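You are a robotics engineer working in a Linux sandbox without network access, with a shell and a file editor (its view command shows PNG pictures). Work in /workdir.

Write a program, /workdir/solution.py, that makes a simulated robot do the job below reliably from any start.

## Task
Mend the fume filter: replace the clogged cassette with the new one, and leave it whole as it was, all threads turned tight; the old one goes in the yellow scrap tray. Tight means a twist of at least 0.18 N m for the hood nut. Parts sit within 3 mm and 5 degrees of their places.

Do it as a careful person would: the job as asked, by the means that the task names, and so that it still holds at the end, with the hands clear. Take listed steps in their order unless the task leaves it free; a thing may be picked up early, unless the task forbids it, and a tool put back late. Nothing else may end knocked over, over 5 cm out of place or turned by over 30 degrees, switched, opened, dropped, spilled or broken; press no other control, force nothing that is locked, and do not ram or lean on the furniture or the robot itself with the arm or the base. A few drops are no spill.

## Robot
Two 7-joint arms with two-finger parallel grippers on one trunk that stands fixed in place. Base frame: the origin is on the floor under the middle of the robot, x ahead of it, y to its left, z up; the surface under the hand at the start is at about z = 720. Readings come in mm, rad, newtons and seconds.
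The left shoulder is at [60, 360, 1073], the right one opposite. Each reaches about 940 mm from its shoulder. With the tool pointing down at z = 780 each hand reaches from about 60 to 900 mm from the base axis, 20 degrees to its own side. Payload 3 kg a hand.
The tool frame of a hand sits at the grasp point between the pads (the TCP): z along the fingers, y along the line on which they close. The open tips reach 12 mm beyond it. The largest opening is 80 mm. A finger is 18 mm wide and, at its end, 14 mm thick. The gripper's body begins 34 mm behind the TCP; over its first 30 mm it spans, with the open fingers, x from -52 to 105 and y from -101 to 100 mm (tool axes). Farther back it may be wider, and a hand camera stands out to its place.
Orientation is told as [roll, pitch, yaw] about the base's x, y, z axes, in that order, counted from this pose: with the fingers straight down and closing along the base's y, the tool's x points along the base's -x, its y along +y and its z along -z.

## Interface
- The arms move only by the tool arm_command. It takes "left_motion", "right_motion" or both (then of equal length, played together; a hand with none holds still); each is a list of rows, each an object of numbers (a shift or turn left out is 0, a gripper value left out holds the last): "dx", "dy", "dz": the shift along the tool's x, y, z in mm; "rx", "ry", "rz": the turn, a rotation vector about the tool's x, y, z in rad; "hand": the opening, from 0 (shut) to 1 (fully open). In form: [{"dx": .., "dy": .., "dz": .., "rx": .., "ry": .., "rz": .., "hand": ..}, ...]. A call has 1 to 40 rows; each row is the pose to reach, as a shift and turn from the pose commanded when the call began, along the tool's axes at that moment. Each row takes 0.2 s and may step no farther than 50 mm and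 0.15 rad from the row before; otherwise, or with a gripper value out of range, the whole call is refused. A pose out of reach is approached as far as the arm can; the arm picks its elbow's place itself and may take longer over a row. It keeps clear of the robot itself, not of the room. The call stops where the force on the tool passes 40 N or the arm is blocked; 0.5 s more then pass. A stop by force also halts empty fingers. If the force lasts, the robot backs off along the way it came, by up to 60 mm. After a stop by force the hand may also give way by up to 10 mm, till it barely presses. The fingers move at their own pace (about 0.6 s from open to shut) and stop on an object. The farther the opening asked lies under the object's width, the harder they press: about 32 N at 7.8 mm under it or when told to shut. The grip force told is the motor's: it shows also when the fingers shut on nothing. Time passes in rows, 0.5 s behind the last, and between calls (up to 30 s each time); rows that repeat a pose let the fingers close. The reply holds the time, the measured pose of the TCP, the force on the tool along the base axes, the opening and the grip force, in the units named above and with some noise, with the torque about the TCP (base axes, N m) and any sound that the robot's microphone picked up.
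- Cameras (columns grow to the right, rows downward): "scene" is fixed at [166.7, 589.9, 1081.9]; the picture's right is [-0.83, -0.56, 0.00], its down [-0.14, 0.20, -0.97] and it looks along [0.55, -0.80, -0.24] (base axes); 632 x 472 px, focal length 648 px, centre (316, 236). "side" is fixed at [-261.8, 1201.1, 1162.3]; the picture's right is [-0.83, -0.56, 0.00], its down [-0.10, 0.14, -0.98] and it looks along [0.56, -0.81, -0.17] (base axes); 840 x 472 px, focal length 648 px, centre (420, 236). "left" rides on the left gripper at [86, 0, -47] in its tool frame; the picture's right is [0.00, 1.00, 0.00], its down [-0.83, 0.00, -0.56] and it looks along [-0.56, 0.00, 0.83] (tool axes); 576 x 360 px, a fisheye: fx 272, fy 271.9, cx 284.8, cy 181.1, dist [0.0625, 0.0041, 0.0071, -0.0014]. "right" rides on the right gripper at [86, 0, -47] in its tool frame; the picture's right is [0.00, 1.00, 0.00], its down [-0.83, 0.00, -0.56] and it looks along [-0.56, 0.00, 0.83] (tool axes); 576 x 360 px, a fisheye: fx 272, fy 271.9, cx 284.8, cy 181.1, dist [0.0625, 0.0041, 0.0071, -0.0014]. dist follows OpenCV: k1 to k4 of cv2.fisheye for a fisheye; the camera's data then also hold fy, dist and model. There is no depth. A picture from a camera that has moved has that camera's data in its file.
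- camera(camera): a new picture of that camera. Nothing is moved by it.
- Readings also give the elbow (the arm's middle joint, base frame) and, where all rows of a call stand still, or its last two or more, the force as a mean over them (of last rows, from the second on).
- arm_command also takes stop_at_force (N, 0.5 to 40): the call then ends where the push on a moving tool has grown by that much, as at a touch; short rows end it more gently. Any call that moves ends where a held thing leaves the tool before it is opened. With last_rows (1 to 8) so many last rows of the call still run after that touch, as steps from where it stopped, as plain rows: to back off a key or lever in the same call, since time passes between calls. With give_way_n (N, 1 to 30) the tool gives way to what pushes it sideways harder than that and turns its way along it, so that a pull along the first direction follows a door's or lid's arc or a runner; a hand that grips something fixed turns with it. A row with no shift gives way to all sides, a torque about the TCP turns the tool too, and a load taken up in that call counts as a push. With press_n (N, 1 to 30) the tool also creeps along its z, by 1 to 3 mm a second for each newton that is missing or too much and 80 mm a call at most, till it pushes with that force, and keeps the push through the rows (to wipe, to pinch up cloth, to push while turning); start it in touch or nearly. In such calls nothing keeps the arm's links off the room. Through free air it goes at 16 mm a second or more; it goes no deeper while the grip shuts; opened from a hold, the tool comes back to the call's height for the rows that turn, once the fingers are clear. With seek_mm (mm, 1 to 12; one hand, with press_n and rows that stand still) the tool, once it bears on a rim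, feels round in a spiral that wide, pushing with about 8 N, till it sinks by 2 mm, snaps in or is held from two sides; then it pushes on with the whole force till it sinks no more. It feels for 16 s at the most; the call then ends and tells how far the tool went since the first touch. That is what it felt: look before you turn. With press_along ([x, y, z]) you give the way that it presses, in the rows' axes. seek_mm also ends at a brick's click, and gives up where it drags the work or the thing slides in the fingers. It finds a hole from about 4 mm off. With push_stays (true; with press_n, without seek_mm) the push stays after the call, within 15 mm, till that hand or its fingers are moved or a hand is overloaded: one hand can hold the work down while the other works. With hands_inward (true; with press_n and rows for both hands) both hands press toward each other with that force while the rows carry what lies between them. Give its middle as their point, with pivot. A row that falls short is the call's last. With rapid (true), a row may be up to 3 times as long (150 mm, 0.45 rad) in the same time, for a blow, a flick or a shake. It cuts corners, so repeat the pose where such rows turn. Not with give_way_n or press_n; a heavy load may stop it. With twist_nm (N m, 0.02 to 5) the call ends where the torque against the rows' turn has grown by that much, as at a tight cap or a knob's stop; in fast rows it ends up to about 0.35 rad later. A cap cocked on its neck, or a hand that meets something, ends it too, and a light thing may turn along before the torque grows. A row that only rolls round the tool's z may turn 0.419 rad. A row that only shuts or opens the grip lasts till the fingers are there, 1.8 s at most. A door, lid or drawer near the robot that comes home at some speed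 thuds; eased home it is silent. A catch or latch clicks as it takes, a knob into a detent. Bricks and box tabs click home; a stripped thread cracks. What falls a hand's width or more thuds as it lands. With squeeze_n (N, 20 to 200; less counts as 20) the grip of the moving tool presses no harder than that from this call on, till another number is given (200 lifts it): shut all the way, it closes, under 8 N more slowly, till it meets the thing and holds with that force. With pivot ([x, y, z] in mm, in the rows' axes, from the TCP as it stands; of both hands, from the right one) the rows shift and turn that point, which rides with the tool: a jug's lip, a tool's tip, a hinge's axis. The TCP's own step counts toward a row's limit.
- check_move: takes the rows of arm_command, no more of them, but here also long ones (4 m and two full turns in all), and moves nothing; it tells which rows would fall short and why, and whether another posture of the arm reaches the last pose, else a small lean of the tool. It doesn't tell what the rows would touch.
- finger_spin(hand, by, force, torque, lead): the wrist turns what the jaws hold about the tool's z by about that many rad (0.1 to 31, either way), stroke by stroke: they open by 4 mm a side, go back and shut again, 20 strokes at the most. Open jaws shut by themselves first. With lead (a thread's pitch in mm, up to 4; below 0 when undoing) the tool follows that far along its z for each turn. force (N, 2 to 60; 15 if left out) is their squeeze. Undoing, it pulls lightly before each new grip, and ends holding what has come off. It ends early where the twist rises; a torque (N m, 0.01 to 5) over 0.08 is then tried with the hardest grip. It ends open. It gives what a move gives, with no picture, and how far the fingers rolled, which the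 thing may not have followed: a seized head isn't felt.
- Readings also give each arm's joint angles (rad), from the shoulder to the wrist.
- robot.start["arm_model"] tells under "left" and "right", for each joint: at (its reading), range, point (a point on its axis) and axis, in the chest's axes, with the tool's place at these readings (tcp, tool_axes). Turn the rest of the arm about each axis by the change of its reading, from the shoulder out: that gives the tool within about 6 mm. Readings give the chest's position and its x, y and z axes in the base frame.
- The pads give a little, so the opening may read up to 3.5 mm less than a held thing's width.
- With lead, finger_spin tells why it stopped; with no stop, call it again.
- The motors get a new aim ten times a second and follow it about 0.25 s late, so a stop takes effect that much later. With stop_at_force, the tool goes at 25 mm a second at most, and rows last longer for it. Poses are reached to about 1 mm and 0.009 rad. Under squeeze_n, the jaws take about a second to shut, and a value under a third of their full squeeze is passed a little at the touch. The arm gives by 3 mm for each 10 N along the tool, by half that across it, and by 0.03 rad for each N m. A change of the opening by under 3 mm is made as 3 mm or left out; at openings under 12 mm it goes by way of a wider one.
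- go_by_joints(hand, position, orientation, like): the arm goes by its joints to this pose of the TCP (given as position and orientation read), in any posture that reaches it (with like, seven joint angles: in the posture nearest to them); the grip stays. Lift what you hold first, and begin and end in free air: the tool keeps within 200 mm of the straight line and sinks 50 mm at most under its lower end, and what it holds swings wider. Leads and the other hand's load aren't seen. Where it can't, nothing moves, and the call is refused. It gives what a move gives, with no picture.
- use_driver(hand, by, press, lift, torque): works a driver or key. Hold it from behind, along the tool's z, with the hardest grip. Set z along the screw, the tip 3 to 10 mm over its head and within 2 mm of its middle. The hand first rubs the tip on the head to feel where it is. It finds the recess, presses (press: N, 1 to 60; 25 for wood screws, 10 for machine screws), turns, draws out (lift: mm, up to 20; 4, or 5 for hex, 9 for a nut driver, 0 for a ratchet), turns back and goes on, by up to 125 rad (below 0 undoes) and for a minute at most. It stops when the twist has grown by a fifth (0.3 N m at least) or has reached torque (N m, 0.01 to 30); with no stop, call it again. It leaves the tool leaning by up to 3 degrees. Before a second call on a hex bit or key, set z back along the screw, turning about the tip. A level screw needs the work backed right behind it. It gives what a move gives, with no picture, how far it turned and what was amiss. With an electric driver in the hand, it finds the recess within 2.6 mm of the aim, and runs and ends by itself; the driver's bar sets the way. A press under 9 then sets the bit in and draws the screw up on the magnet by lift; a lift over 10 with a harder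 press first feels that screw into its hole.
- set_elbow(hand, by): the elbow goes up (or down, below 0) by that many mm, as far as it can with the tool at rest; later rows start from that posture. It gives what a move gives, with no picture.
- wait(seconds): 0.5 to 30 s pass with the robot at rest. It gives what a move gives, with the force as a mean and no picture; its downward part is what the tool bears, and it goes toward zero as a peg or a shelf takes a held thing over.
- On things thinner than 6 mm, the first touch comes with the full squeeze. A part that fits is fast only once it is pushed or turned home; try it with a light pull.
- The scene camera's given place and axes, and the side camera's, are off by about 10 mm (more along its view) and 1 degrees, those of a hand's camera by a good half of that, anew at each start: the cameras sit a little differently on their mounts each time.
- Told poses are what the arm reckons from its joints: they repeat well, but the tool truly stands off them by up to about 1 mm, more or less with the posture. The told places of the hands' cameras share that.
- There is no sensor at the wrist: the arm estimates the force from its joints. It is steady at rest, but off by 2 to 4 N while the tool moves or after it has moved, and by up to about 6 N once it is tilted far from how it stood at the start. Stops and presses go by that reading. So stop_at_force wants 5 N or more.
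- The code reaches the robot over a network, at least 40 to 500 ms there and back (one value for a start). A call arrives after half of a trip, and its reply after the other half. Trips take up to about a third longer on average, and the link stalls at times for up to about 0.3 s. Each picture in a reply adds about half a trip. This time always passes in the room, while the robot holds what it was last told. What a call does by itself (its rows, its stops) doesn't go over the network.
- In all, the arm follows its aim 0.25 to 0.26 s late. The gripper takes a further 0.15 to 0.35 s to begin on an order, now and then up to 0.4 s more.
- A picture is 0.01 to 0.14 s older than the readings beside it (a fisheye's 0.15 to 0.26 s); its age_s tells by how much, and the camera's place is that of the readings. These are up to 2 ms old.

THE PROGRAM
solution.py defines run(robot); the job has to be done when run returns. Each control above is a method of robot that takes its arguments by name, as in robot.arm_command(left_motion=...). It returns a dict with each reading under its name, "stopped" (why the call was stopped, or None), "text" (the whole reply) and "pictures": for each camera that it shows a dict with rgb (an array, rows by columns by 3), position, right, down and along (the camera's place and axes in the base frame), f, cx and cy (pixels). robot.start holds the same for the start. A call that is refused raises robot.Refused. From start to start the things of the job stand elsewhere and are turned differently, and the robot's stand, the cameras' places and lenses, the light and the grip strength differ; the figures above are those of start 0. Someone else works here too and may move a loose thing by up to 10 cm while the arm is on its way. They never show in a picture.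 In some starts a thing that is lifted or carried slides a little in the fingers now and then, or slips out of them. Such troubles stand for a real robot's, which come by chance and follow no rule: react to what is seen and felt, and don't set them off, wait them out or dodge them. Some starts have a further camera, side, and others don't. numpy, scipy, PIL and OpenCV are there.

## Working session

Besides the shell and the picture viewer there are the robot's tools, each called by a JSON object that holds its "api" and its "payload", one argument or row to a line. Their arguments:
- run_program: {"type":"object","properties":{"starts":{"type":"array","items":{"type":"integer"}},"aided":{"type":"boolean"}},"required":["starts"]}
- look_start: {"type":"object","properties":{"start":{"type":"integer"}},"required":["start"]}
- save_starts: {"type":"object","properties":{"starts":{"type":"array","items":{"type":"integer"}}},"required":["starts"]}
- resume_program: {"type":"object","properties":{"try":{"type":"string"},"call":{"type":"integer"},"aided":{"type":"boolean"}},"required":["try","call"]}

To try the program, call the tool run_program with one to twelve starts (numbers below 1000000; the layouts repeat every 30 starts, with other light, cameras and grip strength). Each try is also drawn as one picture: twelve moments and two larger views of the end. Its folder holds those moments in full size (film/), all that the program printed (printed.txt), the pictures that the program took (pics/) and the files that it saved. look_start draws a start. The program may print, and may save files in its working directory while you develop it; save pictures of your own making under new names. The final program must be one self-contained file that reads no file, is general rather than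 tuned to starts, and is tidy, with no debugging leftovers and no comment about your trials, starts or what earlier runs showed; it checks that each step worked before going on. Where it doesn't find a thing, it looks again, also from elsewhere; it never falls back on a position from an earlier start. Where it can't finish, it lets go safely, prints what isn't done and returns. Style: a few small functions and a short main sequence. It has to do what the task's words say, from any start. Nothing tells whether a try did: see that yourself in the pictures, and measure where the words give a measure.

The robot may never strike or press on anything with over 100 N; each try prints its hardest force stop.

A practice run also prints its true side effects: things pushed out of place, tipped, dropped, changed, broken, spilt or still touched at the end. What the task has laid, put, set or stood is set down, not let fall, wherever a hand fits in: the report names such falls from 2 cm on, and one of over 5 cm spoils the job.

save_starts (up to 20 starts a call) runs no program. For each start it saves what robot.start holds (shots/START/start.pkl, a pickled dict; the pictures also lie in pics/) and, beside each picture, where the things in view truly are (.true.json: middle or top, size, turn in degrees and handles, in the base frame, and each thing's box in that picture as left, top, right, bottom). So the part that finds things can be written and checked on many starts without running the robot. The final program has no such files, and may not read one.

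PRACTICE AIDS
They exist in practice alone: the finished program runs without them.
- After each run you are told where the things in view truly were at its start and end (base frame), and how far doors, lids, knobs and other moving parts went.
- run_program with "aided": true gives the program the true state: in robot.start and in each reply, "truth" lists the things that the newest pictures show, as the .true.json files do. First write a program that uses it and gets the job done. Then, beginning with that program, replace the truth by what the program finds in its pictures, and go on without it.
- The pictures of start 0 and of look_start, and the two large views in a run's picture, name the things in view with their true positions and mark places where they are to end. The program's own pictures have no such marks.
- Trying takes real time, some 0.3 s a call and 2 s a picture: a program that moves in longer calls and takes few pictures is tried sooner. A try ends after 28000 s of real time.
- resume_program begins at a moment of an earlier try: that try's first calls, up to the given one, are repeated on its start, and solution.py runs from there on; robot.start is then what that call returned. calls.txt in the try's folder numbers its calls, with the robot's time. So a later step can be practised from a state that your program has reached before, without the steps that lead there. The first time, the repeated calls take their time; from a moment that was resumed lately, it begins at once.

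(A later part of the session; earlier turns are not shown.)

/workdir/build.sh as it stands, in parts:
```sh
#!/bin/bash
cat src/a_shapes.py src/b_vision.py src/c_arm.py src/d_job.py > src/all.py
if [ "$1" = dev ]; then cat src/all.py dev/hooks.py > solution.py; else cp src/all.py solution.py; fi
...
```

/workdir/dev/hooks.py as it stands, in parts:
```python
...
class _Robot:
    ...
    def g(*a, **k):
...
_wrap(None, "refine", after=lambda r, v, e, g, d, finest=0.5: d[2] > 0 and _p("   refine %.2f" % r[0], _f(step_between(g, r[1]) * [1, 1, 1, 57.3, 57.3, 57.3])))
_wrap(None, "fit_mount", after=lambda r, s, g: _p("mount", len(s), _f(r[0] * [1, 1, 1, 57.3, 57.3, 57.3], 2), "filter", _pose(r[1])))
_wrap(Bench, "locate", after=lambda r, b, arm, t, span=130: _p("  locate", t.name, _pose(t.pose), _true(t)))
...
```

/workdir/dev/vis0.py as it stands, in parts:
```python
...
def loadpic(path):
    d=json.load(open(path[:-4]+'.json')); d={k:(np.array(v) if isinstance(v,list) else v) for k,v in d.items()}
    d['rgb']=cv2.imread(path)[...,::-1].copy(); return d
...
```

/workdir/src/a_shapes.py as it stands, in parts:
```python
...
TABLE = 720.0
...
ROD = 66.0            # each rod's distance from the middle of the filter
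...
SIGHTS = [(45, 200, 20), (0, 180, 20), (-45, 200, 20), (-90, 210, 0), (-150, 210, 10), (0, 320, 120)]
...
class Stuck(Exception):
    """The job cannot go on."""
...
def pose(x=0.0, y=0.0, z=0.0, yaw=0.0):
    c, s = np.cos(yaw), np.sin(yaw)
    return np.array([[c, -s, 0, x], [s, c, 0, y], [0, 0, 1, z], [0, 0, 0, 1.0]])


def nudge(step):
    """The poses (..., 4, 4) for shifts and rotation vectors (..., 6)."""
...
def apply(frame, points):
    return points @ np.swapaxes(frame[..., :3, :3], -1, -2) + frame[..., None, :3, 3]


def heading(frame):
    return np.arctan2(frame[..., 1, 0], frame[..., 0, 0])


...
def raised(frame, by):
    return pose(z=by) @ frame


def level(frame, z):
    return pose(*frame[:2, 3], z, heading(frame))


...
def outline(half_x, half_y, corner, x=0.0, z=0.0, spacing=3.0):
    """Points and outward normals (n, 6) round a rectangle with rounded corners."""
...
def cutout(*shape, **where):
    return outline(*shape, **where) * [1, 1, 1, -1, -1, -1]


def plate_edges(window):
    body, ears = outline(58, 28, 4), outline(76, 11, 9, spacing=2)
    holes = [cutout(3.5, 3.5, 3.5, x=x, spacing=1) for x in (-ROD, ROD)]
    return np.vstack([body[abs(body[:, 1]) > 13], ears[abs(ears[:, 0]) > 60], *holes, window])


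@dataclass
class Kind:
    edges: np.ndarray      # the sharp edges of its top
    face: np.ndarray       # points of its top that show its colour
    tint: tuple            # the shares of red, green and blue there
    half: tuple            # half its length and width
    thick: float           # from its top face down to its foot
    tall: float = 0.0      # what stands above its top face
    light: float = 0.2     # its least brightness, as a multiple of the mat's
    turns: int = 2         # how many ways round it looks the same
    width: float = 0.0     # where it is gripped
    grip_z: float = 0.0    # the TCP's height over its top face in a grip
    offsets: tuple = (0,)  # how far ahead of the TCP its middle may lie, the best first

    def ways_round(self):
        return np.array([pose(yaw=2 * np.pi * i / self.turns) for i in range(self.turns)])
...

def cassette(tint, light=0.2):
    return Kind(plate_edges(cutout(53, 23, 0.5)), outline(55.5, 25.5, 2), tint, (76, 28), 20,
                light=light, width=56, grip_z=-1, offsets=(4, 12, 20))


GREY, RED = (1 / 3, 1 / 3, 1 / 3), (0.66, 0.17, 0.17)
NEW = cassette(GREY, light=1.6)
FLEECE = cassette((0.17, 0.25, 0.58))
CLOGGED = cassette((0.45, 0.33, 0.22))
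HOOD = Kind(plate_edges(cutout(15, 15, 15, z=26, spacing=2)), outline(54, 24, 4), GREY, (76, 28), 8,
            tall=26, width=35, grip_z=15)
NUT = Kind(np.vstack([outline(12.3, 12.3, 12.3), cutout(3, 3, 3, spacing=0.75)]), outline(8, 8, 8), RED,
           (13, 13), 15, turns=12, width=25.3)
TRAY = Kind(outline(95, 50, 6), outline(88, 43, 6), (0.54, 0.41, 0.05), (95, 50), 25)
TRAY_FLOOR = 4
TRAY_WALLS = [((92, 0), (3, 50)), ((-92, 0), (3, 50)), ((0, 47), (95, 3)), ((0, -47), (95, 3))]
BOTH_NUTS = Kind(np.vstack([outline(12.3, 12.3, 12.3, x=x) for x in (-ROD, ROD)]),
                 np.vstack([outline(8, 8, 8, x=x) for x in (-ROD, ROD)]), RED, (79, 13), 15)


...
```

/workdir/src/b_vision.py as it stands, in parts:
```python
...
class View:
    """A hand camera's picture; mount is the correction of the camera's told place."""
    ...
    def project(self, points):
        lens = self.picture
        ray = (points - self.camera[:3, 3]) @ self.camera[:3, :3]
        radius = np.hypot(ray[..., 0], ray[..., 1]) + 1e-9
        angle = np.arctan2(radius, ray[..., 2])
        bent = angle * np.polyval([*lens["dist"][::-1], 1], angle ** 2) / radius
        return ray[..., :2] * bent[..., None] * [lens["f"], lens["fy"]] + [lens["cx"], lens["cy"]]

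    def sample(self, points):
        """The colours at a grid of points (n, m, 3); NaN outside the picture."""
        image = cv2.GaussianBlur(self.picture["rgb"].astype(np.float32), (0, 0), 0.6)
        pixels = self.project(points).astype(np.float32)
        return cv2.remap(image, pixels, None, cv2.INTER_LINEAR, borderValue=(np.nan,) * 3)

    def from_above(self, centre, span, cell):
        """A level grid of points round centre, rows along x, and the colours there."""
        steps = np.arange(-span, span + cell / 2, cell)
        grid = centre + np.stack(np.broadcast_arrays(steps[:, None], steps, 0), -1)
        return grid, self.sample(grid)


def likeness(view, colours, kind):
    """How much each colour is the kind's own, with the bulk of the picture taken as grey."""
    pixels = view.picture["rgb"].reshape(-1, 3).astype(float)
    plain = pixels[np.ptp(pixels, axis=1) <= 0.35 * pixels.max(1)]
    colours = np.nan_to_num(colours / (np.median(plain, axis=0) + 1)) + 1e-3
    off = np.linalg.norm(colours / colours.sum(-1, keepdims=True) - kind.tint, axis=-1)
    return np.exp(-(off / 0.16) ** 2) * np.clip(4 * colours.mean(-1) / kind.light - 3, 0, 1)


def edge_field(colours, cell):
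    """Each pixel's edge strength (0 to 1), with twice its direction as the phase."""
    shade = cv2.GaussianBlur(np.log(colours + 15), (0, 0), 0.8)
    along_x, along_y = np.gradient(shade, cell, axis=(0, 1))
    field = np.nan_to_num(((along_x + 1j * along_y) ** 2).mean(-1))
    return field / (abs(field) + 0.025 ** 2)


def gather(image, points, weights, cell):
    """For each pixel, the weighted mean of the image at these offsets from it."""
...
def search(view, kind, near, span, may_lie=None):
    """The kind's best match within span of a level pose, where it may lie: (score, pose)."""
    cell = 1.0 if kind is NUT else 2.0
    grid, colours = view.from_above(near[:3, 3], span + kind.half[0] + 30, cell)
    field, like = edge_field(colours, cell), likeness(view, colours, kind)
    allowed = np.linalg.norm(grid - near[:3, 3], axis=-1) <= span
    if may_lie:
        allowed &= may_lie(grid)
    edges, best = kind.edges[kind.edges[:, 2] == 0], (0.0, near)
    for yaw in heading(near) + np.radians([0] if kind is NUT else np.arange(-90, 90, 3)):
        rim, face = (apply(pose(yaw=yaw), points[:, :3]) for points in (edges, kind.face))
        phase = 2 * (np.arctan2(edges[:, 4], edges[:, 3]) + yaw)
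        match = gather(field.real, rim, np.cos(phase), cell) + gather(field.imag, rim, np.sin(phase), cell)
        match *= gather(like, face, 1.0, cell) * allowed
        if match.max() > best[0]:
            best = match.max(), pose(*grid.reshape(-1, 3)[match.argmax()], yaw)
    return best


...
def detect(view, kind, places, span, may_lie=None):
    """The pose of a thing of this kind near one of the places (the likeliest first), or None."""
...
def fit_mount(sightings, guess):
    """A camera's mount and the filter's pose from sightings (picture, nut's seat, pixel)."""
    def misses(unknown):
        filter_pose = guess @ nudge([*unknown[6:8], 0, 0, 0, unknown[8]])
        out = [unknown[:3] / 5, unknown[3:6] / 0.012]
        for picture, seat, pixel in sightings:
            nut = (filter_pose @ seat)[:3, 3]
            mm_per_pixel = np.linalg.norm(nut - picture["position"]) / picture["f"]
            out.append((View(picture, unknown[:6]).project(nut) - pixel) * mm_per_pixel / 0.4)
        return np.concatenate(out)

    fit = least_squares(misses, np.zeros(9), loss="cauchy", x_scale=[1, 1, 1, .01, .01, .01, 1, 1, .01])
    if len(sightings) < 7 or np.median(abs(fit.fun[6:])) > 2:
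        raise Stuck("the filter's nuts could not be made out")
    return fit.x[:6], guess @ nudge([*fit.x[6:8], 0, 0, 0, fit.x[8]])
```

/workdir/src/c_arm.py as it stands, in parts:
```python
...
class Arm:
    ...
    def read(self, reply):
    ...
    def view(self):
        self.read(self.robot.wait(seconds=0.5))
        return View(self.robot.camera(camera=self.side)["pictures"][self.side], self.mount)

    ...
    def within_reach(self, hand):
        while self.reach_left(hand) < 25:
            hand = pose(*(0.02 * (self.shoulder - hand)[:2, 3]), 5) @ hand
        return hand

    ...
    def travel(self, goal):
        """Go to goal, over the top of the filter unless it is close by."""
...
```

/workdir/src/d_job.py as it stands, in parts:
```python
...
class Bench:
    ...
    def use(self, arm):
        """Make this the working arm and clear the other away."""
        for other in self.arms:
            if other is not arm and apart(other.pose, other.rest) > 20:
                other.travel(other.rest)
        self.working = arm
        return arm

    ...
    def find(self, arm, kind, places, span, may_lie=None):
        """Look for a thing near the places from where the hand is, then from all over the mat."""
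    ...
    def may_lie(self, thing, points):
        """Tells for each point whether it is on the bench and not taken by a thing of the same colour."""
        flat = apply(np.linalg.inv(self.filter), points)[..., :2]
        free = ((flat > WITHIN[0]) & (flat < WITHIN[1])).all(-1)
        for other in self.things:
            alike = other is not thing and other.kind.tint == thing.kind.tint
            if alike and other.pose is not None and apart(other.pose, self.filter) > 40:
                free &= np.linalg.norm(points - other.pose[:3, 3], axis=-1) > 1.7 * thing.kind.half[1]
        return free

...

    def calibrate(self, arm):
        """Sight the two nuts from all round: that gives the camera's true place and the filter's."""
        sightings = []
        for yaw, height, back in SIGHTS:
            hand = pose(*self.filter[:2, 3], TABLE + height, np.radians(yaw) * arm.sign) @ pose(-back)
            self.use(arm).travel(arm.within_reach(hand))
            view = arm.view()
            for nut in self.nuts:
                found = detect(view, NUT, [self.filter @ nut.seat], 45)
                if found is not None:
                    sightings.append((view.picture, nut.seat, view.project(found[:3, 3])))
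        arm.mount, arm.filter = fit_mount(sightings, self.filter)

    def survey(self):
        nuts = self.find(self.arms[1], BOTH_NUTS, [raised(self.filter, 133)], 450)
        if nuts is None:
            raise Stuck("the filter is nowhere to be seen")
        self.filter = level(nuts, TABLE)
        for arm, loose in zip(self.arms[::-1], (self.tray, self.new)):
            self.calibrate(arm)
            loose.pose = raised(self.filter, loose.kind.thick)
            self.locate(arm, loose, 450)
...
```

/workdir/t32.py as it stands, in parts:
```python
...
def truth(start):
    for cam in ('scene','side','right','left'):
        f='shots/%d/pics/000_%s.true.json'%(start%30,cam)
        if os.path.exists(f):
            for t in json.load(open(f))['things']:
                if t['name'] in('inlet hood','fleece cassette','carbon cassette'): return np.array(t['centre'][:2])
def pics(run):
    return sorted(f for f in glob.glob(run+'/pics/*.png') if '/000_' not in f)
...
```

```bash
cd /workdir && cp -r src dev/src_v4 && python3 - <<'EOF'
import re
def sub(path, old, new):
    s=open(path).read(); assert s.count(old)==1,(path,old,s.count(old)); open(path,'w').write(s.replace(old,new))
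A='src/a_shapes.py'; B='src/b_vision.py'; D='src/d_job.py'
sub(A,'''@dataclass
class Kind:
    edges: np.ndarray      # the sharp edges of its top
    face: np.ndarray       # points of its top that show its colour
    tint: tuple            # the shares of red, green and blue there
    half: tuple            # half its length and width
    thick: float           # from its top face down to its foot
    tall: float = 0.0      # what stands above its top face
    light: float = 0.2     # its least brightness, as a multiple of the mat's
''','''@dataclass
class Patch:
    points: np.ndarray     # points at one height that show one colour
    tint: tuple            # the shares of red, green and blue there
    light: float = 0.2     # its least brightness, as a multiple of the mat's


@dataclass
class Kind:
    edges: np.ndarray      # the sharp edges of its top
    patches: list          # its colours, that of its top first
    half: tuple            # half its length and width
    thick: float           # from its top face down to its foot
    tall: float = 0.0      # what stands above its top face
''')
sub(A,'''def cassette(tint, light=0.2):
    return Kind(plate_edges(cutout(53, 23, 0.5)), outline(55.5, 25.5, 2), tint, (76, 28), 20,
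                light=light, width=56, grip_z=-1, offsets=(4, 12, 20))


GREY, RED = (1 / 3, 1 / 3, 1 / 3), (0.66, 0.17, 0.17)
NEW = cassette(GREY, light=1.6)
FLEECE = cassette((0.17, 0.25, 0.58))
CLOGGED = cassette((0.45, 0.33, 0.22))
HOOD = Kind(plate_edges(cutout(15, 15, 15, z=26, spacing=2)), outline(54, 24, 4), GREY, (76, 28), 8,
            tall=26, width=35, grip_z=15)
NUT = Kind(np.vstack([outline(12.3, 12.3, 12.3), cutout(3, 3, 3, spacing=0.75)]), outline(8, 8, 8), RED,
           (13, 13), 15, turns=12, width=25.3)
TRAY = Kind(outline(95, 50, 6), outline(88, 43, 6), (0.54, 0.41, 0.05), (95, 50), 25)
''','''def cassette(*colour):
    return Kind(plate_edges(cutout(53, 23, 0.5)), [Patch(outline(55.5, 25.5, 2), *colour)], (76, 28), 20,
                width=56, grip_z=-1, offsets=(4, 12, 20))


def on_both_rods(radius):
    return np.vstack([outline(radius, radius, radius, x=x) for x in (-ROD, ROD)])


GREY, RED, BLUE = (1 / 3, 1 / 3, 1 / 3), (0.65, 0.17, 0.18), (0.17, 0.26, 0.57)
NEW, FLEECE, CLOGGED = cassette(GREY, 1.6), cassette(BLUE), cassette((0.45, 0.33, 0.22))
HOOD = Kind(plate_edges(cutout(15, 15, 15, z=26, spacing=2)), [Patch(outline(54, 24, 4), GREY)], (76, 28), 8,
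            tall=26, width=35, grip_z=15)
NUT = Kind(np.vstack([outline(12.3, 12.3, 12.3), cutout(3, 3, 3, spacing=0.75)]), [Patch(outline(8, 8, 8), RED)],
           (13, 13), 15, turns=12, width=25.3)
TRAY = Kind(outline(95, 50, 6), [Patch(outline(88, 43, 6), (0.54, 0.41, 0.05))], (95, 50), 25)
''')
sub(A,'''BOTH_NUTS = Kind(np.vstack([outline(12.3, 12.3, 12.3, x=x) for x in (-ROD, ROD)]),
                 np.vstack([outline(8, 8, 8, x=x) for x in (-ROD, ROD)]), RED, (79, 13), 15)
''','''FLEECE_FRONT = Patch(np.linspace([-50, 28, -33], [50, 28, -33], 21), BLUE)
FILTER = Kind(on_both_rods(12.3), [Patch(on_both_rods(8), RED), FLEECE_FRONT], (79, 28), 133)
''')
sub(B,'''    def from_above(self, centre, span, cell):
        """A level grid of points round centre, rows along x, and the colours there."""
        steps = np.arange(-span, span + cell / 2, cell)
        grid = centre + np.stack(np.broadcast_arrays(steps[:, None], steps, 0), -1)
        return grid, self.sample(grid)


def likeness(view, colours, kind):
    """How much each colour is the kind's own, with the bulk of the picture taken as grey."""
    pixels = view.picture["rgb"].reshape(-1, 3).astype(float)
    plain = pixels[np.ptp(pixels, axis=1) <= 0.35 * pixels.max(1)]
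    colours = np.nan_to_num(colours / (np.median(plain, axis=0) + 1)) + 1e-3
    off = np.linalg.norm(colours / colours.sum(-1, keepdims=True) - kind.tint, axis=-1)
    return np.exp(-(off / 0.16) ** 2) * np.clip(4 * colours.mean(-1) / kind.light - 3, 0, 1)
''','''
def level_grid(centre, span, cell):
    """A level grid of points round centre, rows along x."""
    steps = np.arange(-span, span + cell / 2, cell)
    return centre + np.stack(np.broadcast_arrays(steps[:, None], steps, 0), -1)


def likeness(view, grid, patch):
    """How much the patch's colour shows at its height by the grid, the bulk of the picture taken as grey."""
    pixels = view.picture["rgb"].reshape(-1, 3).astype(float)
    plain = pixels[np.ptp(pixels, axis=1) <= 0.35 * pixels.max(1)]
    colours = view.sample(grid + [0, 0, patch.points[0, 2]])
    colours = np.nan_to_num(colours / (np.median(plain, axis=0) + 1)) + 1e-3
    off = np.linalg.norm(colours / colours.sum(-1, keepdims=True) - patch.tint, axis=-1)
    return np.exp(-(off / 0.16) ** 2) * np.clip(4 * colours.mean(-1) / patch.light - 3, 0, 1)
''')
sub(B,'''    grid, colours = view.from_above(near[:3, 3], span + kind.half[0] + 30, cell)
    field, like = edge_field(colours, cell), likeness(view, colours, kind)
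''','''    grid = level_grid(near[:3, 3], span + kind.half[0] + 30, cell)
    field, likes = edge_field(view.sample(grid), cell), [likeness(view, grid, patch) for patch in kind.patches]
''')
sub(B,'''        rim, face = (apply(pose(yaw=yaw), points[:, :3]) for points in (edges, kind.face))
        phase = 2 * (np.arctan2(edges[:, 4], edges[:, 3]) + yaw)
        match = gather(field.real, rim, np.cos(phase), cell) + gather(field.imag, rim, np.sin(phase), cell)
        match *= gather(like, face, 1.0, cell) * allowed
''','''        rim, phase = apply(pose(yaw=yaw), edges[:, :3]), 2 * (np.arctan2(edges[:, 4], edges[:, 3]) + yaw)
        match = gather(field.real, rim, np.cos(phase), cell) + gather(field.imag, rim, np.sin(phase), cell)
        for like, patch in zip(likes, kind.patches):
            match *= gather(like, apply(pose(yaw=yaw), patch.points[:, :3]), 1.0, cell) * allowed
''')
sub(D,"other.kind.tint == thing.kind.tint","other.kind.patches[0].tint == thing.kind.patches[0].tint")
EOF
./build.sh && cat > t33.py <<'EOF'
exec(open('t32.py').read().split("if __name__")[0])
import time
guess=pose(700,0,TABLE,np.pi/2)
seen=set(); part=int(sys.argv[1])
for run in sorted(glob.glob('runs/02[0189]*')+glob.glob('runs/030*'))[::-1]:
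    start=int(run.split('start')[1]); T=truth(start)
    if start in seen: continue
    seen.add(start)
    if len(seen)%2!=part: continue
    fs=pics(run); out=[]
    for i in (0,6):
        v=View(loadpic(fs[i]))
        hits=[search(v,FILTER,raised(guess,z),450) for z in (133,121,145)]
        sc,F=max(hits,key=lambda h:h[0]+0.1*(h is hits[0]))
        false=search(v,FILTER,raised(guess,133),450,lambda g:np.linalg.norm(g[...,:2]-T,axis=-1)>60)[0]
        out.append('%s off %3.0f yaw %3.0f false %.2f |'%(' '.join('%.2f'%h[0] for h in hits),np.linalg.norm(F[:2,3]-T),np.degrees(heading(F)),false))
    print(run,*out,flush=True)
EOF
(OMP_NUM_THREADS=1 timeout 560 python3 t33.py 0 > /tmp/o0 & OMP_NUM_THREADS=1 timeout 560 python3 t33.py 1 > /tmp/o1; wait); cat /tmp/o0 /tmp/o1
```

```text
runs/030_start210 0.64 0.59 0.40 off   8 yaw  90 false 0.03 | 0.64 0.59 0.35 off   8 yaw  90 false 0.03 |
runs/030_start208 0.53 0.55 0.62 off  16 yaw  90 false 0.04 | 0.60 0.43 0.64 off   5 yaw  87 false 0.04 |
runs/030_start206 0.56 0.55 0.47 off   5 yaw  90 false 0.03 | 0.61 0.45 0.55 off   5 yaw  90 false 0.04 |
runs/030_start204 0.64 0.58 0.51 off   6 yaw  90 false 0.03 | 0.59 0.46 0.55 off   6 yaw  87 false 0.04 |
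runs/030_start202 0.58 0.50 0.44 off  13 yaw  90 false 0.02 | 0.62 0.47 0.62 off  15 yaw  93 false 0.04 |
runs/030_start200 0.20 0.21 0.15 off  12 yaw  90 false 0.03 | 0.49 0.47 0.26 off   8 yaw  90 false 0.03 |
runs/029_start160 0.60 0.61 0.58 off   4 yaw  90 false 0.03 | 0.54 0.46 0.44 off   8 yaw  93 false 0.03 |
runs/029_start154 0.66 0.64 0.44 off  11 yaw  90 false 0.03 | 0.52 0.45 0.33 off   7 yaw  90 false 0.03 |
runs/029_start128 0.52 0.56 0.34 off   7 yaw  90 false 0.02 | 0.45 0.50 0.18 off   2 yaw  90 false 0.02 |
runs/028_start135 0.56 0.65 0.23 off   9 yaw  90 false 0.03 | 0.54 0.62 0.24 off   2 yaw  90 false 0.04 |
runs/021_start147 0.55 0.64 0.28 off   9 yaw  90 false 0.03 | 0.39 0.56 0.15 off  10 yaw  87 false 0.02 |
runs/021_start144 0.51 0.57 0.54 off  11 yaw  93 false 0.03 | 0.60 0.31 0.61 off   2 yaw  87 false 0.03 |
runs/021_start142 0.60 0.66 0.30 off   6 yaw  90 false 0.03 | 0.57 0.56 0.22 off   8 yaw  90 false 0.04 |
runs/021_start138 0.69 0.57 0.61 off   7 yaw  90 false 0.03 | 0.45 0.38 0.35 off   2 yaw  93 false 0.04 |
runs/021_start132 0.63 0.60 0.41 off   3 yaw  90 false 0.03 | 0.53 0.49 0.33 off   1 yaw  90 false 0.03 |
runs/020_start59 0.51 0.57 0.27 off   9 yaw  90 false 0.03 | 0.50 0.60 0.25 off  11 yaw  90 false 0.03 |
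runs/020_start55 0.54 0.59 0.29 off   9 yaw  90 false 0.03 | 0.51 0.59 0.23 off   8 yaw  90 false 0.03 |
runs/020_start53 0.47 0.56 0.21 off  14 yaw  90 false 0.03 | 0.51 0.59 0.22 off   4 yaw  90 false 0.04 |
runs/020_start49 0.36 0.47 0.16 off  10 yaw  87 false 0.02 | 0.41 0.56 0.12 off   6 yaw  90 false 0.03 |
runs/020_start46 0.14 0.14 0.15 off   5 yaw  90 false 0.02 | 0.60 0.33 0.62 off   2 yaw  87 false 0.04 |
runs/020_start42 0.64 0.43 0.48 off   7 yaw  90 false 0.04 | 0.59 0.40 0.62 off   2 yaw  87 false 0.04 |
runs/030_start211 0.65 0.61 0.67 off  13 yaw  90 false 0.04 | 0.54 0.28 0.59 off   8 yaw  87 false 0.03 |
runs/030_start209 0.03 0.04 0.03 off 245 yaw  96 false 0.03 | 0.72 0.64 0.29 off   7 yaw  90 false 0.06 |
runs/030_start207 0.68 0.68 0.37 off   7 yaw  90 false 0.03 | 0.69 0.58 0.43 off   5 yaw  90 false 0.03 |
runs/030_start205 0.31 0.56 0.15 off   9 yaw  90 false 0.03 | 0.34 0.59 0.15 off   4 yaw  90 false 0.03 |
runs/030_start203 0.55 0.58 0.56 off  12 yaw  90 false 0.03 | 0.62 0.44 0.66 off   7 yaw  90 false 0.03 |
runs/030_start201 0.60 0.54 0.58 off  10 yaw  90 false 0.03 | 0.52 0.43 0.55 off   5 yaw  90 false 0.03 |
runs/029_start163 0.22 0.28 0.14 off  22 yaw  93 false 0.03 | 0.02 0.03 0.03 off  38 yaw  60 false 0.02 |
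runs/029_start157 0.55 0.52 0.47 off  12 yaw  90 false 0.03 | 0.60 0.49 0.51 off  10 yaw  93 false 0.03 |
runs/029_start150 0.57 0.68 0.28 off   7 yaw  90 false 0.03 | 0.55 0.54 0.31 off   5 yaw  90 false 0.04 |
runs/028_start136 0.56 0.66 0.21 off  14 yaw  90 false 0.03 | 0.29 0.61 0.16 off   2 yaw  90 false 0.03 |
runs/028_start131 0.58 0.65 0.33 off   9 yaw  90 false 0.04 | 0.58 0.56 0.25 off  10 yaw  90 false 0.03 |
runs/021_start145 0.55 0.57 0.42 off   5 yaw  90 false 0.02 | 0.63 0.50 0.58 off   4 yaw  90 false 0.03 |
runs/021_start143 0.49 0.51 0.29 off   3 yaw  90 false 0.04 | 0.61 0.54 0.47 off   7 yaw  93 false 0.03 |
runs/021_start139 0.52 0.44 0.38 off   5 yaw  90 false 0.03 | 0.67 0.57 0.39 off   7 yaw  90 false 0.06 |
runs/021_start134 0.45 0.41 0.45 off   4 yaw  90 false 0.03 | 0.57 0.41 0.52 off   5 yaw  87 false 0.04 |
runs/020_start82 0.48 0.49 0.38 off   5 yaw  90 false 0.02 | 0.62 0.57 0.37 off   5 yaw  90 false 0.04 |
runs/020_start57 0.62 0.58 0.65 off  11 yaw  90 false 0.04 | 0.52 0.31 0.55 off   5 yaw  87 false 0.04 |
runs/020_start54 0.55 0.61 0.28 off   7 yaw  90 false 0.03 | 0.48 0.57 0.21 off   9 yaw  90 false 0.03 |
runs/020_start51 0.59 0.56 0.52 off   8 yaw  90 false 0.03 | 0.60 0.51 0.57 off   2 yaw  87 false 0.03 |
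runs/020_start48 0.44 0.46 0.27 off  11 yaw  90 false 0.02 | 0.57 0.47 0.37 off   8 yaw  90 false 0.04 |
runs/020_start45 0.55 0.65 0.25 off  16 yaw  90 false 0.03 | 0.46 0.48 0.22 off   7 yaw  93 false 0.03 |
```

```bash
cd /workdir && cat > t34.py <<'EOF'
exec(open('t32.py').read().split("if __name__")[0])
import scipy.optimize
last={}
def least_squares(*a,**k):
    last['fit']=scipy.optimize.least_squares(*a,**k); return last['fit']
seen=set(); part=int(sys.argv[1])
for run in sorted(glob.glob('runs/02[0189]*')+glob.glob('runs/030*'))[::-1]:
    start=int(run.split('start')[1]); T=truth(start)
    if start in seen or start==163: continue
    seen.add(start)
    if len(seen)%2!=part: continue
    fs=pics(run); fil=pose(*T,TABLE,np.pi/2) if start!=209 else pose(818.5,53.5,TABLE,np.radians(138)); out=[]
    for g in (fs[1:7],[f for f in fs if 'left' in os.path.basename(f)][:6]):
        S=[]
        for f in g:
            v=View(loadpic(f))
            for x in (ROD,-ROD):
                seat=pose(x,0,133); d=detect(v,NUT,[fil@seat],45)
                if d is not None: S.append((v.picture,seat,v.project(d[:3,3])))
        try: fit_mount(S,fil)
        except Exception as e: pass
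        r=np.sort(np.linalg.norm(last['fit'].fun[6:].reshape(-1,2),axis=1))*0.4
        out.append('%2d sightings, <1mm %2d <1.5mm %2d, worst %s |'%(len(S),(r<1).sum(),(r<1.5).sum(),np.round(r[-2:],1)))
    print(run,*out,flush=True)
EOF
(OMP_NUM_THREADS=1 timeout 560 python3 t34.py 0 > /tmp/o0 & OMP_NUM_THREADS=1 timeout 560 python3 t34.py 1 > /tmp/o1; wait); cat /tmp/o0 /tmp/o1 | cut -c6-
```

```text
030_start210 12 sightings, <1mm 12 <1.5mm 12, worst [0.2 0.2] | 12 sightings, <1mm 12 <1.5mm 12, worst [0.2 0.2] |
030_start208 12 sightings, <1mm 12 <1.5mm 12, worst [0.3 0.4] | 12 sightings, <1mm 12 <1.5mm 12, worst [0.3 0.3] |
030_start206 10 sightings, <1mm 10 <1.5mm 10, worst [0.2 0.4] | 12 sightings, <1mm 12 <1.5mm 12, worst [0.2 0.2] |
030_start204 12 sightings, <1mm 12 <1.5mm 12, worst [0.2 0.2] | 12 sightings, <1mm 12 <1.5mm 12, worst [0.2 0.4] |
030_start202 12 sightings, <1mm 12 <1.5mm 12, worst [0.2 0.2] | 12 sightings, <1mm 12 <1.5mm 12, worst [0.2 0.3] |
030_start200 10 sightings, <1mm 10 <1.5mm 10, worst [0.3 0.4] | 10 sightings, <1mm 10 <1.5mm 10, worst [0.2 0.2] |
029_start157 12 sightings, <1mm 12 <1.5mm 12, worst [0.2 0.2] | 12 sightings, <1mm 12 <1.5mm 12, worst [0.3 0.4] |
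029_start150 12 sightings, <1mm 12 <1.5mm 12, worst [0.4 0.4] | 12 sightings, <1mm 12 <1.5mm 12, worst [0.3 0.4] |
028_start136 11 sightings, <1mm 11 <1.5mm 11, worst [0.2 0.3] | 12 sightings, <1mm 12 <1.5mm 12, worst [0.2 0.3] |
028_start131 11 sightings, <1mm 11 <1.5mm 11, worst [0.2 0.3] | 12 sightings, <1mm 12 <1.5mm 12, worst [0.2 0.3] |
021_start145 12 sightings, <1mm 12 <1.5mm 12, worst [0.4 0.4] | 12 sightings, <1mm 12 <1.5mm 12, worst [0.2 0.3] |
021_start143 11 sightings, <1mm 11 <1.5mm 11, worst [0.3 0.5] | 12 sightings, <1mm 12 <1.5mm 12, worst [0.2 0.3] |
021_start139 11 sightings, <1mm 11 <1.5mm 11, worst [0.3 0.4] | 12 sightings, <1mm 12 <1.5mm 12, worst [0.3 0.3] |
021_start134 12 sightings, <1mm 12 <1.5mm 12, worst [0.2 0.2] | 12 sightings, <1mm 12 <1.5mm 12, worst [0.2 0.3] |
020_start82 12 sightings, <1mm 11 <1.5mm 11, worst [0.3 9. ] | 12 sightings, <1mm 12 <1.5mm 12, worst [0.2 0.2] |
020_start57 12 sightings, <1mm 12 <1.5mm 12, worst [0.2 0.3] | 12 sightings, <1mm 12 <1.5mm 12, worst [0.2 0.2] |
020_start54 11 sightings, <1mm 11 <1.5mm 11, worst [0.3 0.4] | 11 sightings, <1mm 10 <1.5mm 10, worst [0.2 6. ] |
020_start51 11 sightings, <1mm 11 <1.5mm 11, worst [0.3 0.4] | 12 sightings, <1mm 12 <1.5mm 12, worst [0.2 0.3] |
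020_start48 12 sightings, <1mm 12 <1.5mm 12, worst [0.4 0.5] | 11 sightings, <1mm 11 <1.5mm 11, worst [0.2 0.4] |
020_start45 12 sightings, <1mm 12 <1.5mm 12, worst [0.3 0.3] | 12 sightings, <1mm 12 <1.5mm 12, worst [0.3 0.4] |
030_start211 12 sightings, <1mm 12 <1.5mm 12, worst [0.3 0.3] | 12 sightings, <1mm 12 <1.5mm 12, worst [0.2 0.3] |
030_start209  9 sightings, <1mm  7 <1.5mm  7, worst [ 6.7 18.1] |  9 sightings, <1mm  6 <1.5mm  6, worst [6.7 7.2] |
030_start207 12 sightings, <1mm 12 <1.5mm 12, worst [0.2 0.3] | 12 sightings, <1mm 12 <1.5mm 12, worst [0.1 0.2] |
030_start205 11 sightings, <1mm 11 <1.5mm 11, worst [0.2 0.3] | 11 sightings, <1mm 11 <1.5mm 11, worst [0.3 0.5] |
030_start203 12 sightings, <1mm 11 <1.5mm 11, worst [0.3 9.2] | 12 sightings, <1mm 12 <1.5mm 12, worst [0.2 0.2] |
030_start201  9 sightings, <1mm  9 <1.5mm  9, worst [0.2 0.2] | 12 sightings, <1mm 12 <1.5mm 12, worst [0.3 0.5] |
029_start160 12 sightings, <1mm 12 <1.5mm 12, worst [0.3 0.4] | 12 sightings, <1mm 12 <1.5mm 12, worst [0.3 0.3] |
029_start154 12 sightings, <1mm 11 <1.5mm 12, worst [0.7 1.2] | 12 sightings, <1mm 12 <1.5mm 12, worst [0.2 0.3] |
029_start128 11 sightings, <1mm 11 <1.5mm 11, worst [0.2 0.3] | 12 sightings, <1mm 12 <1.5mm 12, worst [0.3 0.4] |
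028_start135 12 sightings, <1mm 12 <1.5mm 12, worst [0.2 0.2] | 12 sightings, <1mm 12 <1.5mm 12, worst [0.3 0.4] |
021_start147 12 sightings, <1mm 12 <1.5mm 12, worst [0.2 0.3] | 12 sightings, <1mm 12 <1.5mm 12, worst [0.2 0.4] |
021_start144 12 sightings, <1mm 12 <1.5mm 12, worst [0.2 0.3] | 12 sightings, <1mm 12 <1.5mm 12, worst [0.2 0.2] |
021_start142 11 sightings, <1mm 10 <1.5mm 10, worst [0.3 6.1] | 12 sightings, <1mm 12 <1.5mm 12, worst [0.2 0.2] |
021_start138 12 sightings, <1mm 12 <1.5mm 12, worst [0.2 0.2] | 12 sightings, <1mm 12 <1.5mm 12, worst [0.3 0.3] |
021_start132 11 sightings, <1mm 10 <1.5mm 10, worst [0.2 7.8] | 12 sightings, <1mm 12 <1.5mm 12, worst [0.3 0.5] |
020_start59 10 sightings, <1mm 10 <1.5mm 10, worst [0.2 0.3] | 12 sightings, <1mm 12 <1.5mm 12, worst [0.2 0.3] |
020_start55 11 sightings, <1mm 11 <1.5mm 11, worst [0.3 0.4] | 12 sightings, <1mm 12 <1.5mm 12, worst [0.3 0.3] |
020_start53 11 sightings, <1mm 11 <1.5mm 11, worst [0.3 0.3] | 12 sightings, <1mm 12 <1.5mm 12, worst [0.2 0.2] |
020_start49 11 sightings, <1mm 11 <1.5mm 11, worst [0.3 0.4] | 12 sightings, <1mm 12 <1.5mm 12, worst [0.2 0.3] |
020_start46 12 sightings, <1mm 12 <1.5mm 12, worst [0.3 0.3] | 12 sightings, <1mm 12 <1.5mm 12, worst [0.2 0.2] |
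020_start42 12 sightings, <1mm 12 <1.5mm 12, worst [0.3 0.4] | 12 sightings, <1mm 12 <1.5mm 12, worst [0.2 0.3] |
```

```bash
cd /workdir && cat > dev/sub.py <<'EOF'
def sub(path, old, new):
    s=open(path).read(); assert s.count(old)==1,(path,old,s.count(old)); open(path,'w').write(s.replace(old,new))
A='src/a_shapes.py'; B='src/b_vision.py'; C='src/c_arm.py'; D='src/d_job.py'
EOF
python3 - <<'EOF'
exec(open('dev/sub.py').read())
sub(B,'''    """A camera's mount and the filter's pose from sightings (picture, nut's seat, pixel)."""''',
'''    """From sightings (picture, nut's seat, pixel): the camera's mount, the filter's pose, how many agree."""''')
sub(B,'''    if len(sightings) < 7 or np.median(abs(fit.fun[6:])) > 2:
        raise Stuck("the filter's nuts could not be made out")
    return fit.x[:6], guess @ nudge([*fit.x[6:8], 0, 0, 0, fit.x[8]])
''','''    agreeing = (np.linalg.norm(fit.fun[6:].reshape(-1, 2), axis=1) < 2.5).sum()
    return fit.x[:6], guess @ nudge([*fit.x[6:8], 0, 0, 0, fit.x[8]]), agreeing
''')
sub(D,'''    def calibrate(self, arm):
        """Sight the two nuts from all round: that gives the camera's true place and the filter's."""
        sightings = []
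        for yaw, height, back in SIGHTS:
            hand = pose(*self.filter[:2, 3], TABLE + height, np.radians(yaw) * arm.sign) @ pose(-back)
            self.use(arm).travel(arm.within_reach(hand))
            view = arm.view()
            for nut in self.nuts:
                found = detect(view, NUT, [self.filter @ nut.seat], 45)
                if found is not None:
                    sightings.append((view.picture, nut.seat, view.project(found[:3, 3])))
        arm.mount, arm.filter = fit_mount(sightings, self.filter)

    def survey(self):
        nuts = self.find(self.arms[1], BOTH_NUTS, [raised(self.filter, 133)], 450)
        if nuts is None:
            raise Stuck("the filter is nowhere to be seen")
        self.filter = level(nuts, TABLE)
        for arm, loose in zip(self.arms[::-1], (self.tray, self.new)):
            self.calibrate(arm)
''','''    def find_filter(self, arm):
        found = self.find(arm, FILTER, [raised(self.filter, FILTER.thick + off) for off in (0, -12, 12)], 450)
        if found is None:
            raise Stuck("the filter is nowhere to be seen")
        self.filter = level(found, TABLE)

    def sight_nuts(self, arm):
        """Look at the two nuts from all round, and give each sighting."""
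        for yaw, height, back in SIGHTS:
            hand = pose(*self.filter[:2, 3], TABLE + height, np.radians(yaw) * arm.sign) @ pose(-back)
            self.use(arm).travel(arm.within_reach(hand))
            view = arm.view()
            for nut in self.nuts:
                found = detect(view, NUT, [self.filter @ nut.seat], 45)
                if found is not None:
                    yield view.picture, nut.seat, view.project(found[:3, 3])

    def calibrate(self, arm):
        """Work out the true place of the arm's camera, and the filter's."""
        sightings = []
        for _ in range(3):
            sightings += self.sight_nuts(arm)
            mount, place, agreeing = fit_mount(sightings, self.filter)
            if agreeing >= 8:
                arm.mount, arm.filter, self.filter = mount, place, place
                return
            self.find_filter(arm)
        raise Stuck("the filter's nuts could not be made out")

    def survey(self):
        self.find_filter(self.arms[1])
        for arm, loose in zip(self.arms[::-1], (self.tray, self.new)):
            self.calibrate(arm)
''')
EOF
./build.sh; awk 'length>115' solution.py; for s in 201 210 206 208; do echo == $s; grep -n finger_spin runs/030_start$s/calls.txt | cut -d: -f2 | tr '\n' ';'; echo; done
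```

```text
== 201
54 157.5 s finger_spin;57 235.9 s finger_spin;60 283.0 s finger_spin;83 388.7 s finger_spin;86 457.1 s finger_spin;89 533.9 s finger_spin;92 553.7 s finger_spin;285 1022.6 s finger_spin;288 1101.9 s finger_spin;295 1118.9 s finger_spin;304 1199.0 s finger_spin;306 1279.4 s finger_spin;311 1296.8 s finger_spin;319 1319.1 s finger_spin;324 1336.6 s finger_spin;332 1359.3 s finger_spin;337 1377.4 s finger_spin;
== 210
54 161.7 s finger_spin;57 239.6 s finger_spin;60 286.8 s finger_spin;83 395.6 s finger_spin;86 461.3 s finger_spin;89 524.1 s finger_spin;291 991.3 s finger_spin;294 1058.5 s finger_spin;303 1085.8 s finger_spin;311 1165.4 s finger_spin;314 1245.0 s finger_spin;319 1263.7 s finger_spin;328 1290.6 s finger_spin;333 1307.9 s finger_spin;342 1345.8 s finger_spin;347 1367.4 s finger_spin;
== 206
54 166.2 s finger_spin;57 230.5 s finger_spin;60 292.3 s finger_spin;82 401.2 s finger_spin;85 477.1 s finger_spin;88 524.3 s finger_spin;336 1094.9 s finger_spin;339 1174.3 s finger_spin;346 1251.3 s finger_spin;349 1331.5 s finger_spin;354 1347.5 s finger_spin;363 1372.4 s finger_spin;368 1390.2 s finger_spin;376 1413.2 s finger_spin;381 1431.6 s finger_spin;389 1455.4 s finger_spin;394 1472.6 s finger_spin;
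== 208
54 173.4 s finger_spin;57 238.3 s finger_spin;60 300.4 s finger_spin;84 416.1 s finger_spin;87 481.3 s finger_spin;90 543.0 s finger_spin;319 1108.5 s finger_spin;321 1173.5 s finger_spin;323 1201.1 s finger_spin;332 1287.2 s finger_spin;335 1367.1 s finger_spin;340 1380.3 s finger_spin;349 1405.2 s finger_spin;354 1423.9 s finger_spin;364 1456.0 s finger_spin;369 1480.8 s finger_spin;378 1512.0 s finger_spin;383 1530.0 s finger_spin;
```

```bash
cd /workdir && python3 - <<'EOF'
exec(open('dev/sub.py').read())
sub(D,'''        sightings = []
        for _ in range(3):
            sightings += self.sight_nuts(arm)
            mount, place, agreeing = fit_mount(sightings, self.filter)
''','''        for _ in range(3):
            mount, place, agreeing = fit_mount(list(self.sight_nuts(arm)), self.filter)
''')
EOF
sed -i 's/lambda r, s, g: _p("mount", len(s),/lambda r, s, g: _p("mount", len(s), r[2],/' dev/hooks.py
sed -n 280,296p runs/030_start201/calls.txt; echo; sed -n 288,304p runs/030_start210/calls.txt; grep -h "spin" runs/028_start13[156]/log.txt | grep -v "spin -31" | cut -c1-190; ls dev
```

```text
280 946.5 s arm_command
281 951.5 s arm_command
282 952.8 s arm_command
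283 954.0 s arm_command
284 956.0 s arm_command
285 1022.6 s finger_spin
286 1028.1 s arm_command
287 1029.3 s arm_command
288 1101.9 s finger_spin
289 1103.8 s arm_command
290 1104.8 s arm_command
291 1107.1 s arm_command
292 1108.4 s arm_command
293 1110.6 s arm_command
294 1112.6 s arm_command
295 1118.9 s finger_spin
296 1120.8 s arm_command

288 922.0 s arm_command
289 923.2 s arm_command
290 925.2 s arm_command
291 991.3 s finger_spin
292 996.7 s arm_command
293 998.7 s arm_command
294 1058.5 s finger_spin
295 1060.6 s arm_command
296 1061.6 s arm_command
297 1062.7 s wait
298 1062.8 s camera
299 1067.8 s arm_command
300 1069.0 s arm_command
301 1070.4 s arm_command
302 1072.2 s arm_command
303 1085.8 s finger_spin
304 1087.3 s arm_command
1021.8 #302   spin 31 rolled 18.5 7  [775.0 136.0 851.2][0.3 0.1 139.5] [(171, 848), (-175, 851)] 
1100.2 #304   spin 31 rolled 17.226 8 the twist at the wrist rose to the torqu [775.1 136.3 850.7][0.1 0.6 -114.0] [(-114, 845), (-175, 851)] 
1177.2 #311   spin 31 rolled 19.548 7  [775.8 4.7 851.6][0.0 -0.3 139.1] [(-114, 845), (139, 848)] 
1256.7 #314   spin 31 rolled 16.476 8 the twist at the wrist rose to the torqu [775.2 3.7 851.5][0.0 0.0 -45.7] [(-114, 845), (-76, 845)] 
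1275.4 #319   spin 0.6 rolled 0.017 2 the twist at the wrist rose to the torqu [774.8 4.1 854.5][0.2 0.1 -27.2] [(-114, 845), (-87, 845)] 
1298.2 #327   spin 31 rolled 0.035 2 the twist at the wrist rose to the torqu [775.4 135.5 854.3][0.0 -0.2 -61.6] [(-114, 845), (-87, 845)] 
1316.9 #332   spin 0.6 rolled 0.157 2 the twist at the wrist rose to the torqu [775.0 134.9 854.1][-0.2 0.2 -94.6] [(-123, 845), (-87, 845)] 
1339.3 #340   spin 31 rolled 0.017 2 the twist at the wrist rose to the torqu [774.9 4.0 853.5][0.0 -0.1 -59.6] [(-123, 845), (-90, 845)] 
1358.3 #345   spin 0.6 rolled 0.262 2 the twist at the wrist rose to the torqu [774.7 2.8 854.4][-0.1 0.3 -99.7] [(-123, 845), (-100, 845)] 
1072.6 #321   spin 31 rolled 19.897 7  [675.5 85.0 851.6][-0.4 -0.2 119.6] [(61, 848), (156, 851)] 
1142.9 #324   spin 31 rolled 15.917 7 the twist at the wrist rose to the torqu [674.9 85.4 851.9][0.3 0.4 -148.3] [(-148, 845), (156, 851)] 
1225.9 #332   spin 31 rolled 19.024 7  [674.1 -46.6 851.9][-0.4 0.2 -100.3] [(-148, 845), (140, 848)] 
1305.2 #335   spin 31 rolled 16.389 8 the twist at the wrist rose to the torqu [674.6 -47.0 850.8][0.0 0.6 74.8] [(-148, 845), (-105, 845)] 
1323.2 #340   spin 0.6 rolled 0.017 2 the twist at the wrist rose to the torqu [675.5 -45.3 853.6][0.1 0.0 64.2] [(-148, 845), (-116, 845)] 
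1365.6 #349   spin 31 rolled 4.206 4 the twist at the wrist rose to the torqu [675.3 85.2 855.6][0.0 -0.1 -60.8] [(-150, 845), (-116, 845)] 
1378.6 #354   spin 0.6 rolled 0.593 1  [674.7 85.6 853.6][0.1 0.0 -58.2] [(-164, 845), (-116, 845)] 
1403.0 #363   spin 31 rolled 0.035 2 the twist at the wrist rose to the torqu [675.5 85.4 853.9][-0.0 -0.4 -15.8] [(-164, 845), (-116, 845)] 
1420.7 #368   spin 0.6 rolled 0.017 2 the twist at the wrist rose to the torqu [675.5 85.3 854.1][-0.1 -0.1 -25.8] [(-164, 845), (-116, 845)] 
1462.4 #377   spin 31 rolled 2.129 4 the twist at the wrist rose to the torqu [674.5 -46.4 853.6][-0.1 0.0 -2.8] [(-164, 845), (-117, 845)] 
1481.2 #382   spin 0.6 rolled 0.017 2 the twist at the wrist rose to the torqu [675.8 -45.6 854.0][-0.1 0.2 35.4] [(-164, 845), (-131, 845)] 
 978.7 #293   spin 31 rolled 18.85 7  [675.2 185.8 851.6][-0.6 -0.1 120.2] [(-149, 848), (125, 851)] 
1057.9 #296   spin 31 rolled 16.668 8 the twist at the wrist rose to the torqu [675.2 185.5 852.1][-0.0 0.8 -88.5] [(-58, 845), (125, 851)] 
1132.9 #303   spin 31 rolled 19.373 7  [675.2 53.5 852.0][0.7 -0.2 119.3] [(-57, 845), (90, 848)] 
1211.6 #306   spin 31 rolled 16.301 8 the twist at the wrist rose to the torqu [675.1 53.8 851.2][0.1 0.2 -84.7] [(-57, 845), (-145, 845)] 
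1231.3 #311   spin 0.6 rolled 0.035 2 the twist at the wrist rose to the torqu [674.5 54.6 854.1][0.1 0.0 -55.4] [(-57, 845), (-147, 845)] 
1253.7 #319   spin 31 rolled 0.017 2 the twist at the wrist rose to the torqu [674.4 187.0 854.1][0.0 0.1 -60.0] [(-60, 845), (-147, 845)] 
1271.8 #324   spin 0.6 rolled 0.244 2 the twist at the wrist rose to the torqu [675.2 185.9 854.2][0.2 -0.2 -99.7] [(-69, 845), (-147, 845)] 
1297.1 #332   spin 31 rolled 1.047 3 the twist at the wrist rose to the torqu [675.3 54.3 853.4][-0.2 -0.1 -122.0] [(-69, 845), (-152, 845)] 
1317.1 #337   spin 0.6 rolled 0.017 2 the twist at the wrist rose to the torqu [674.8 53.7 854.4][0.1 0.3 -99.1] [(-69, 845), (-158, 845)] 
cal.pkl
drop.py
drop2.py
e1.py
e2.py
e3.py
e4.py
e5.py
e6.py
e7.py
e8.py
e9.py
exp_131.py
exp_131b.py
exp_131c.py
exp_131d.py
exp_134.py
exp_135.py
exp_twist.py
final_v3.py
final_v4.py
hooks.py
lib0.py
src_v1
src_v2
src_v3
src_v4
sub.py
vis0.py
```

```bash
cd /workdir && cat dev/exp_131c.py | head -60; cat > solution.py <<'EOF'
import numpy as np
def run(robot):
    s = robot.start
    side = "left" if s["left_position"][2] < s["right_position"][2] else "right"
    def show(tag, r):
        print(tag, r.get("time_s"), r[side + "_position"], r[side + "_orientation"], "F", r[side + "_wrist_force"], "M", r[side + "_moment"], "w", r[side + "_grip_width"], r[side + "_joint angles"])
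    show("start", s)
    r = robot.finger_spin(hand=side, by=31, force=30, torque=0.25)
    show("spin", r)
    print(r["text"][:1500])
    print([(t["centre"], t["yaw"]) for t in r.get("truth", []) if t["name"] == "hood nut"])
EOF
```

```text
def run(robot):
    def st(r):
        return " ".join("%s z%.1f y%.1f t%s;" % (t["name"][:6], t["centre"][2], t["yaw"], t.get("tilt")) for t in r.get("truth", []) if t.get("name") in ("hood nut", "inlet hood"))
    arm = Arm(robot, "left")
    r = arm.read(robot.finger_spin(hand="left", by=31, force=30, torque=0.25))
    print("spin", r["time_s"], r["fingers rolled"], r["strokes"], r["stopped"], r["left_position"], st(r))
    print(r["text"][-300:])
    arm.rise()
    for s in [1]*6+[5]*4+[20]*6:
        r = robot.wait(seconds=s); print(r["time_s"], st(r), [l for l in r["text"].splitlines() if "sound" in l])
    print([t for t in r.get("truth", []) if t["name"] == "hood nut"][0])
    robot.camera(camera="left")
```

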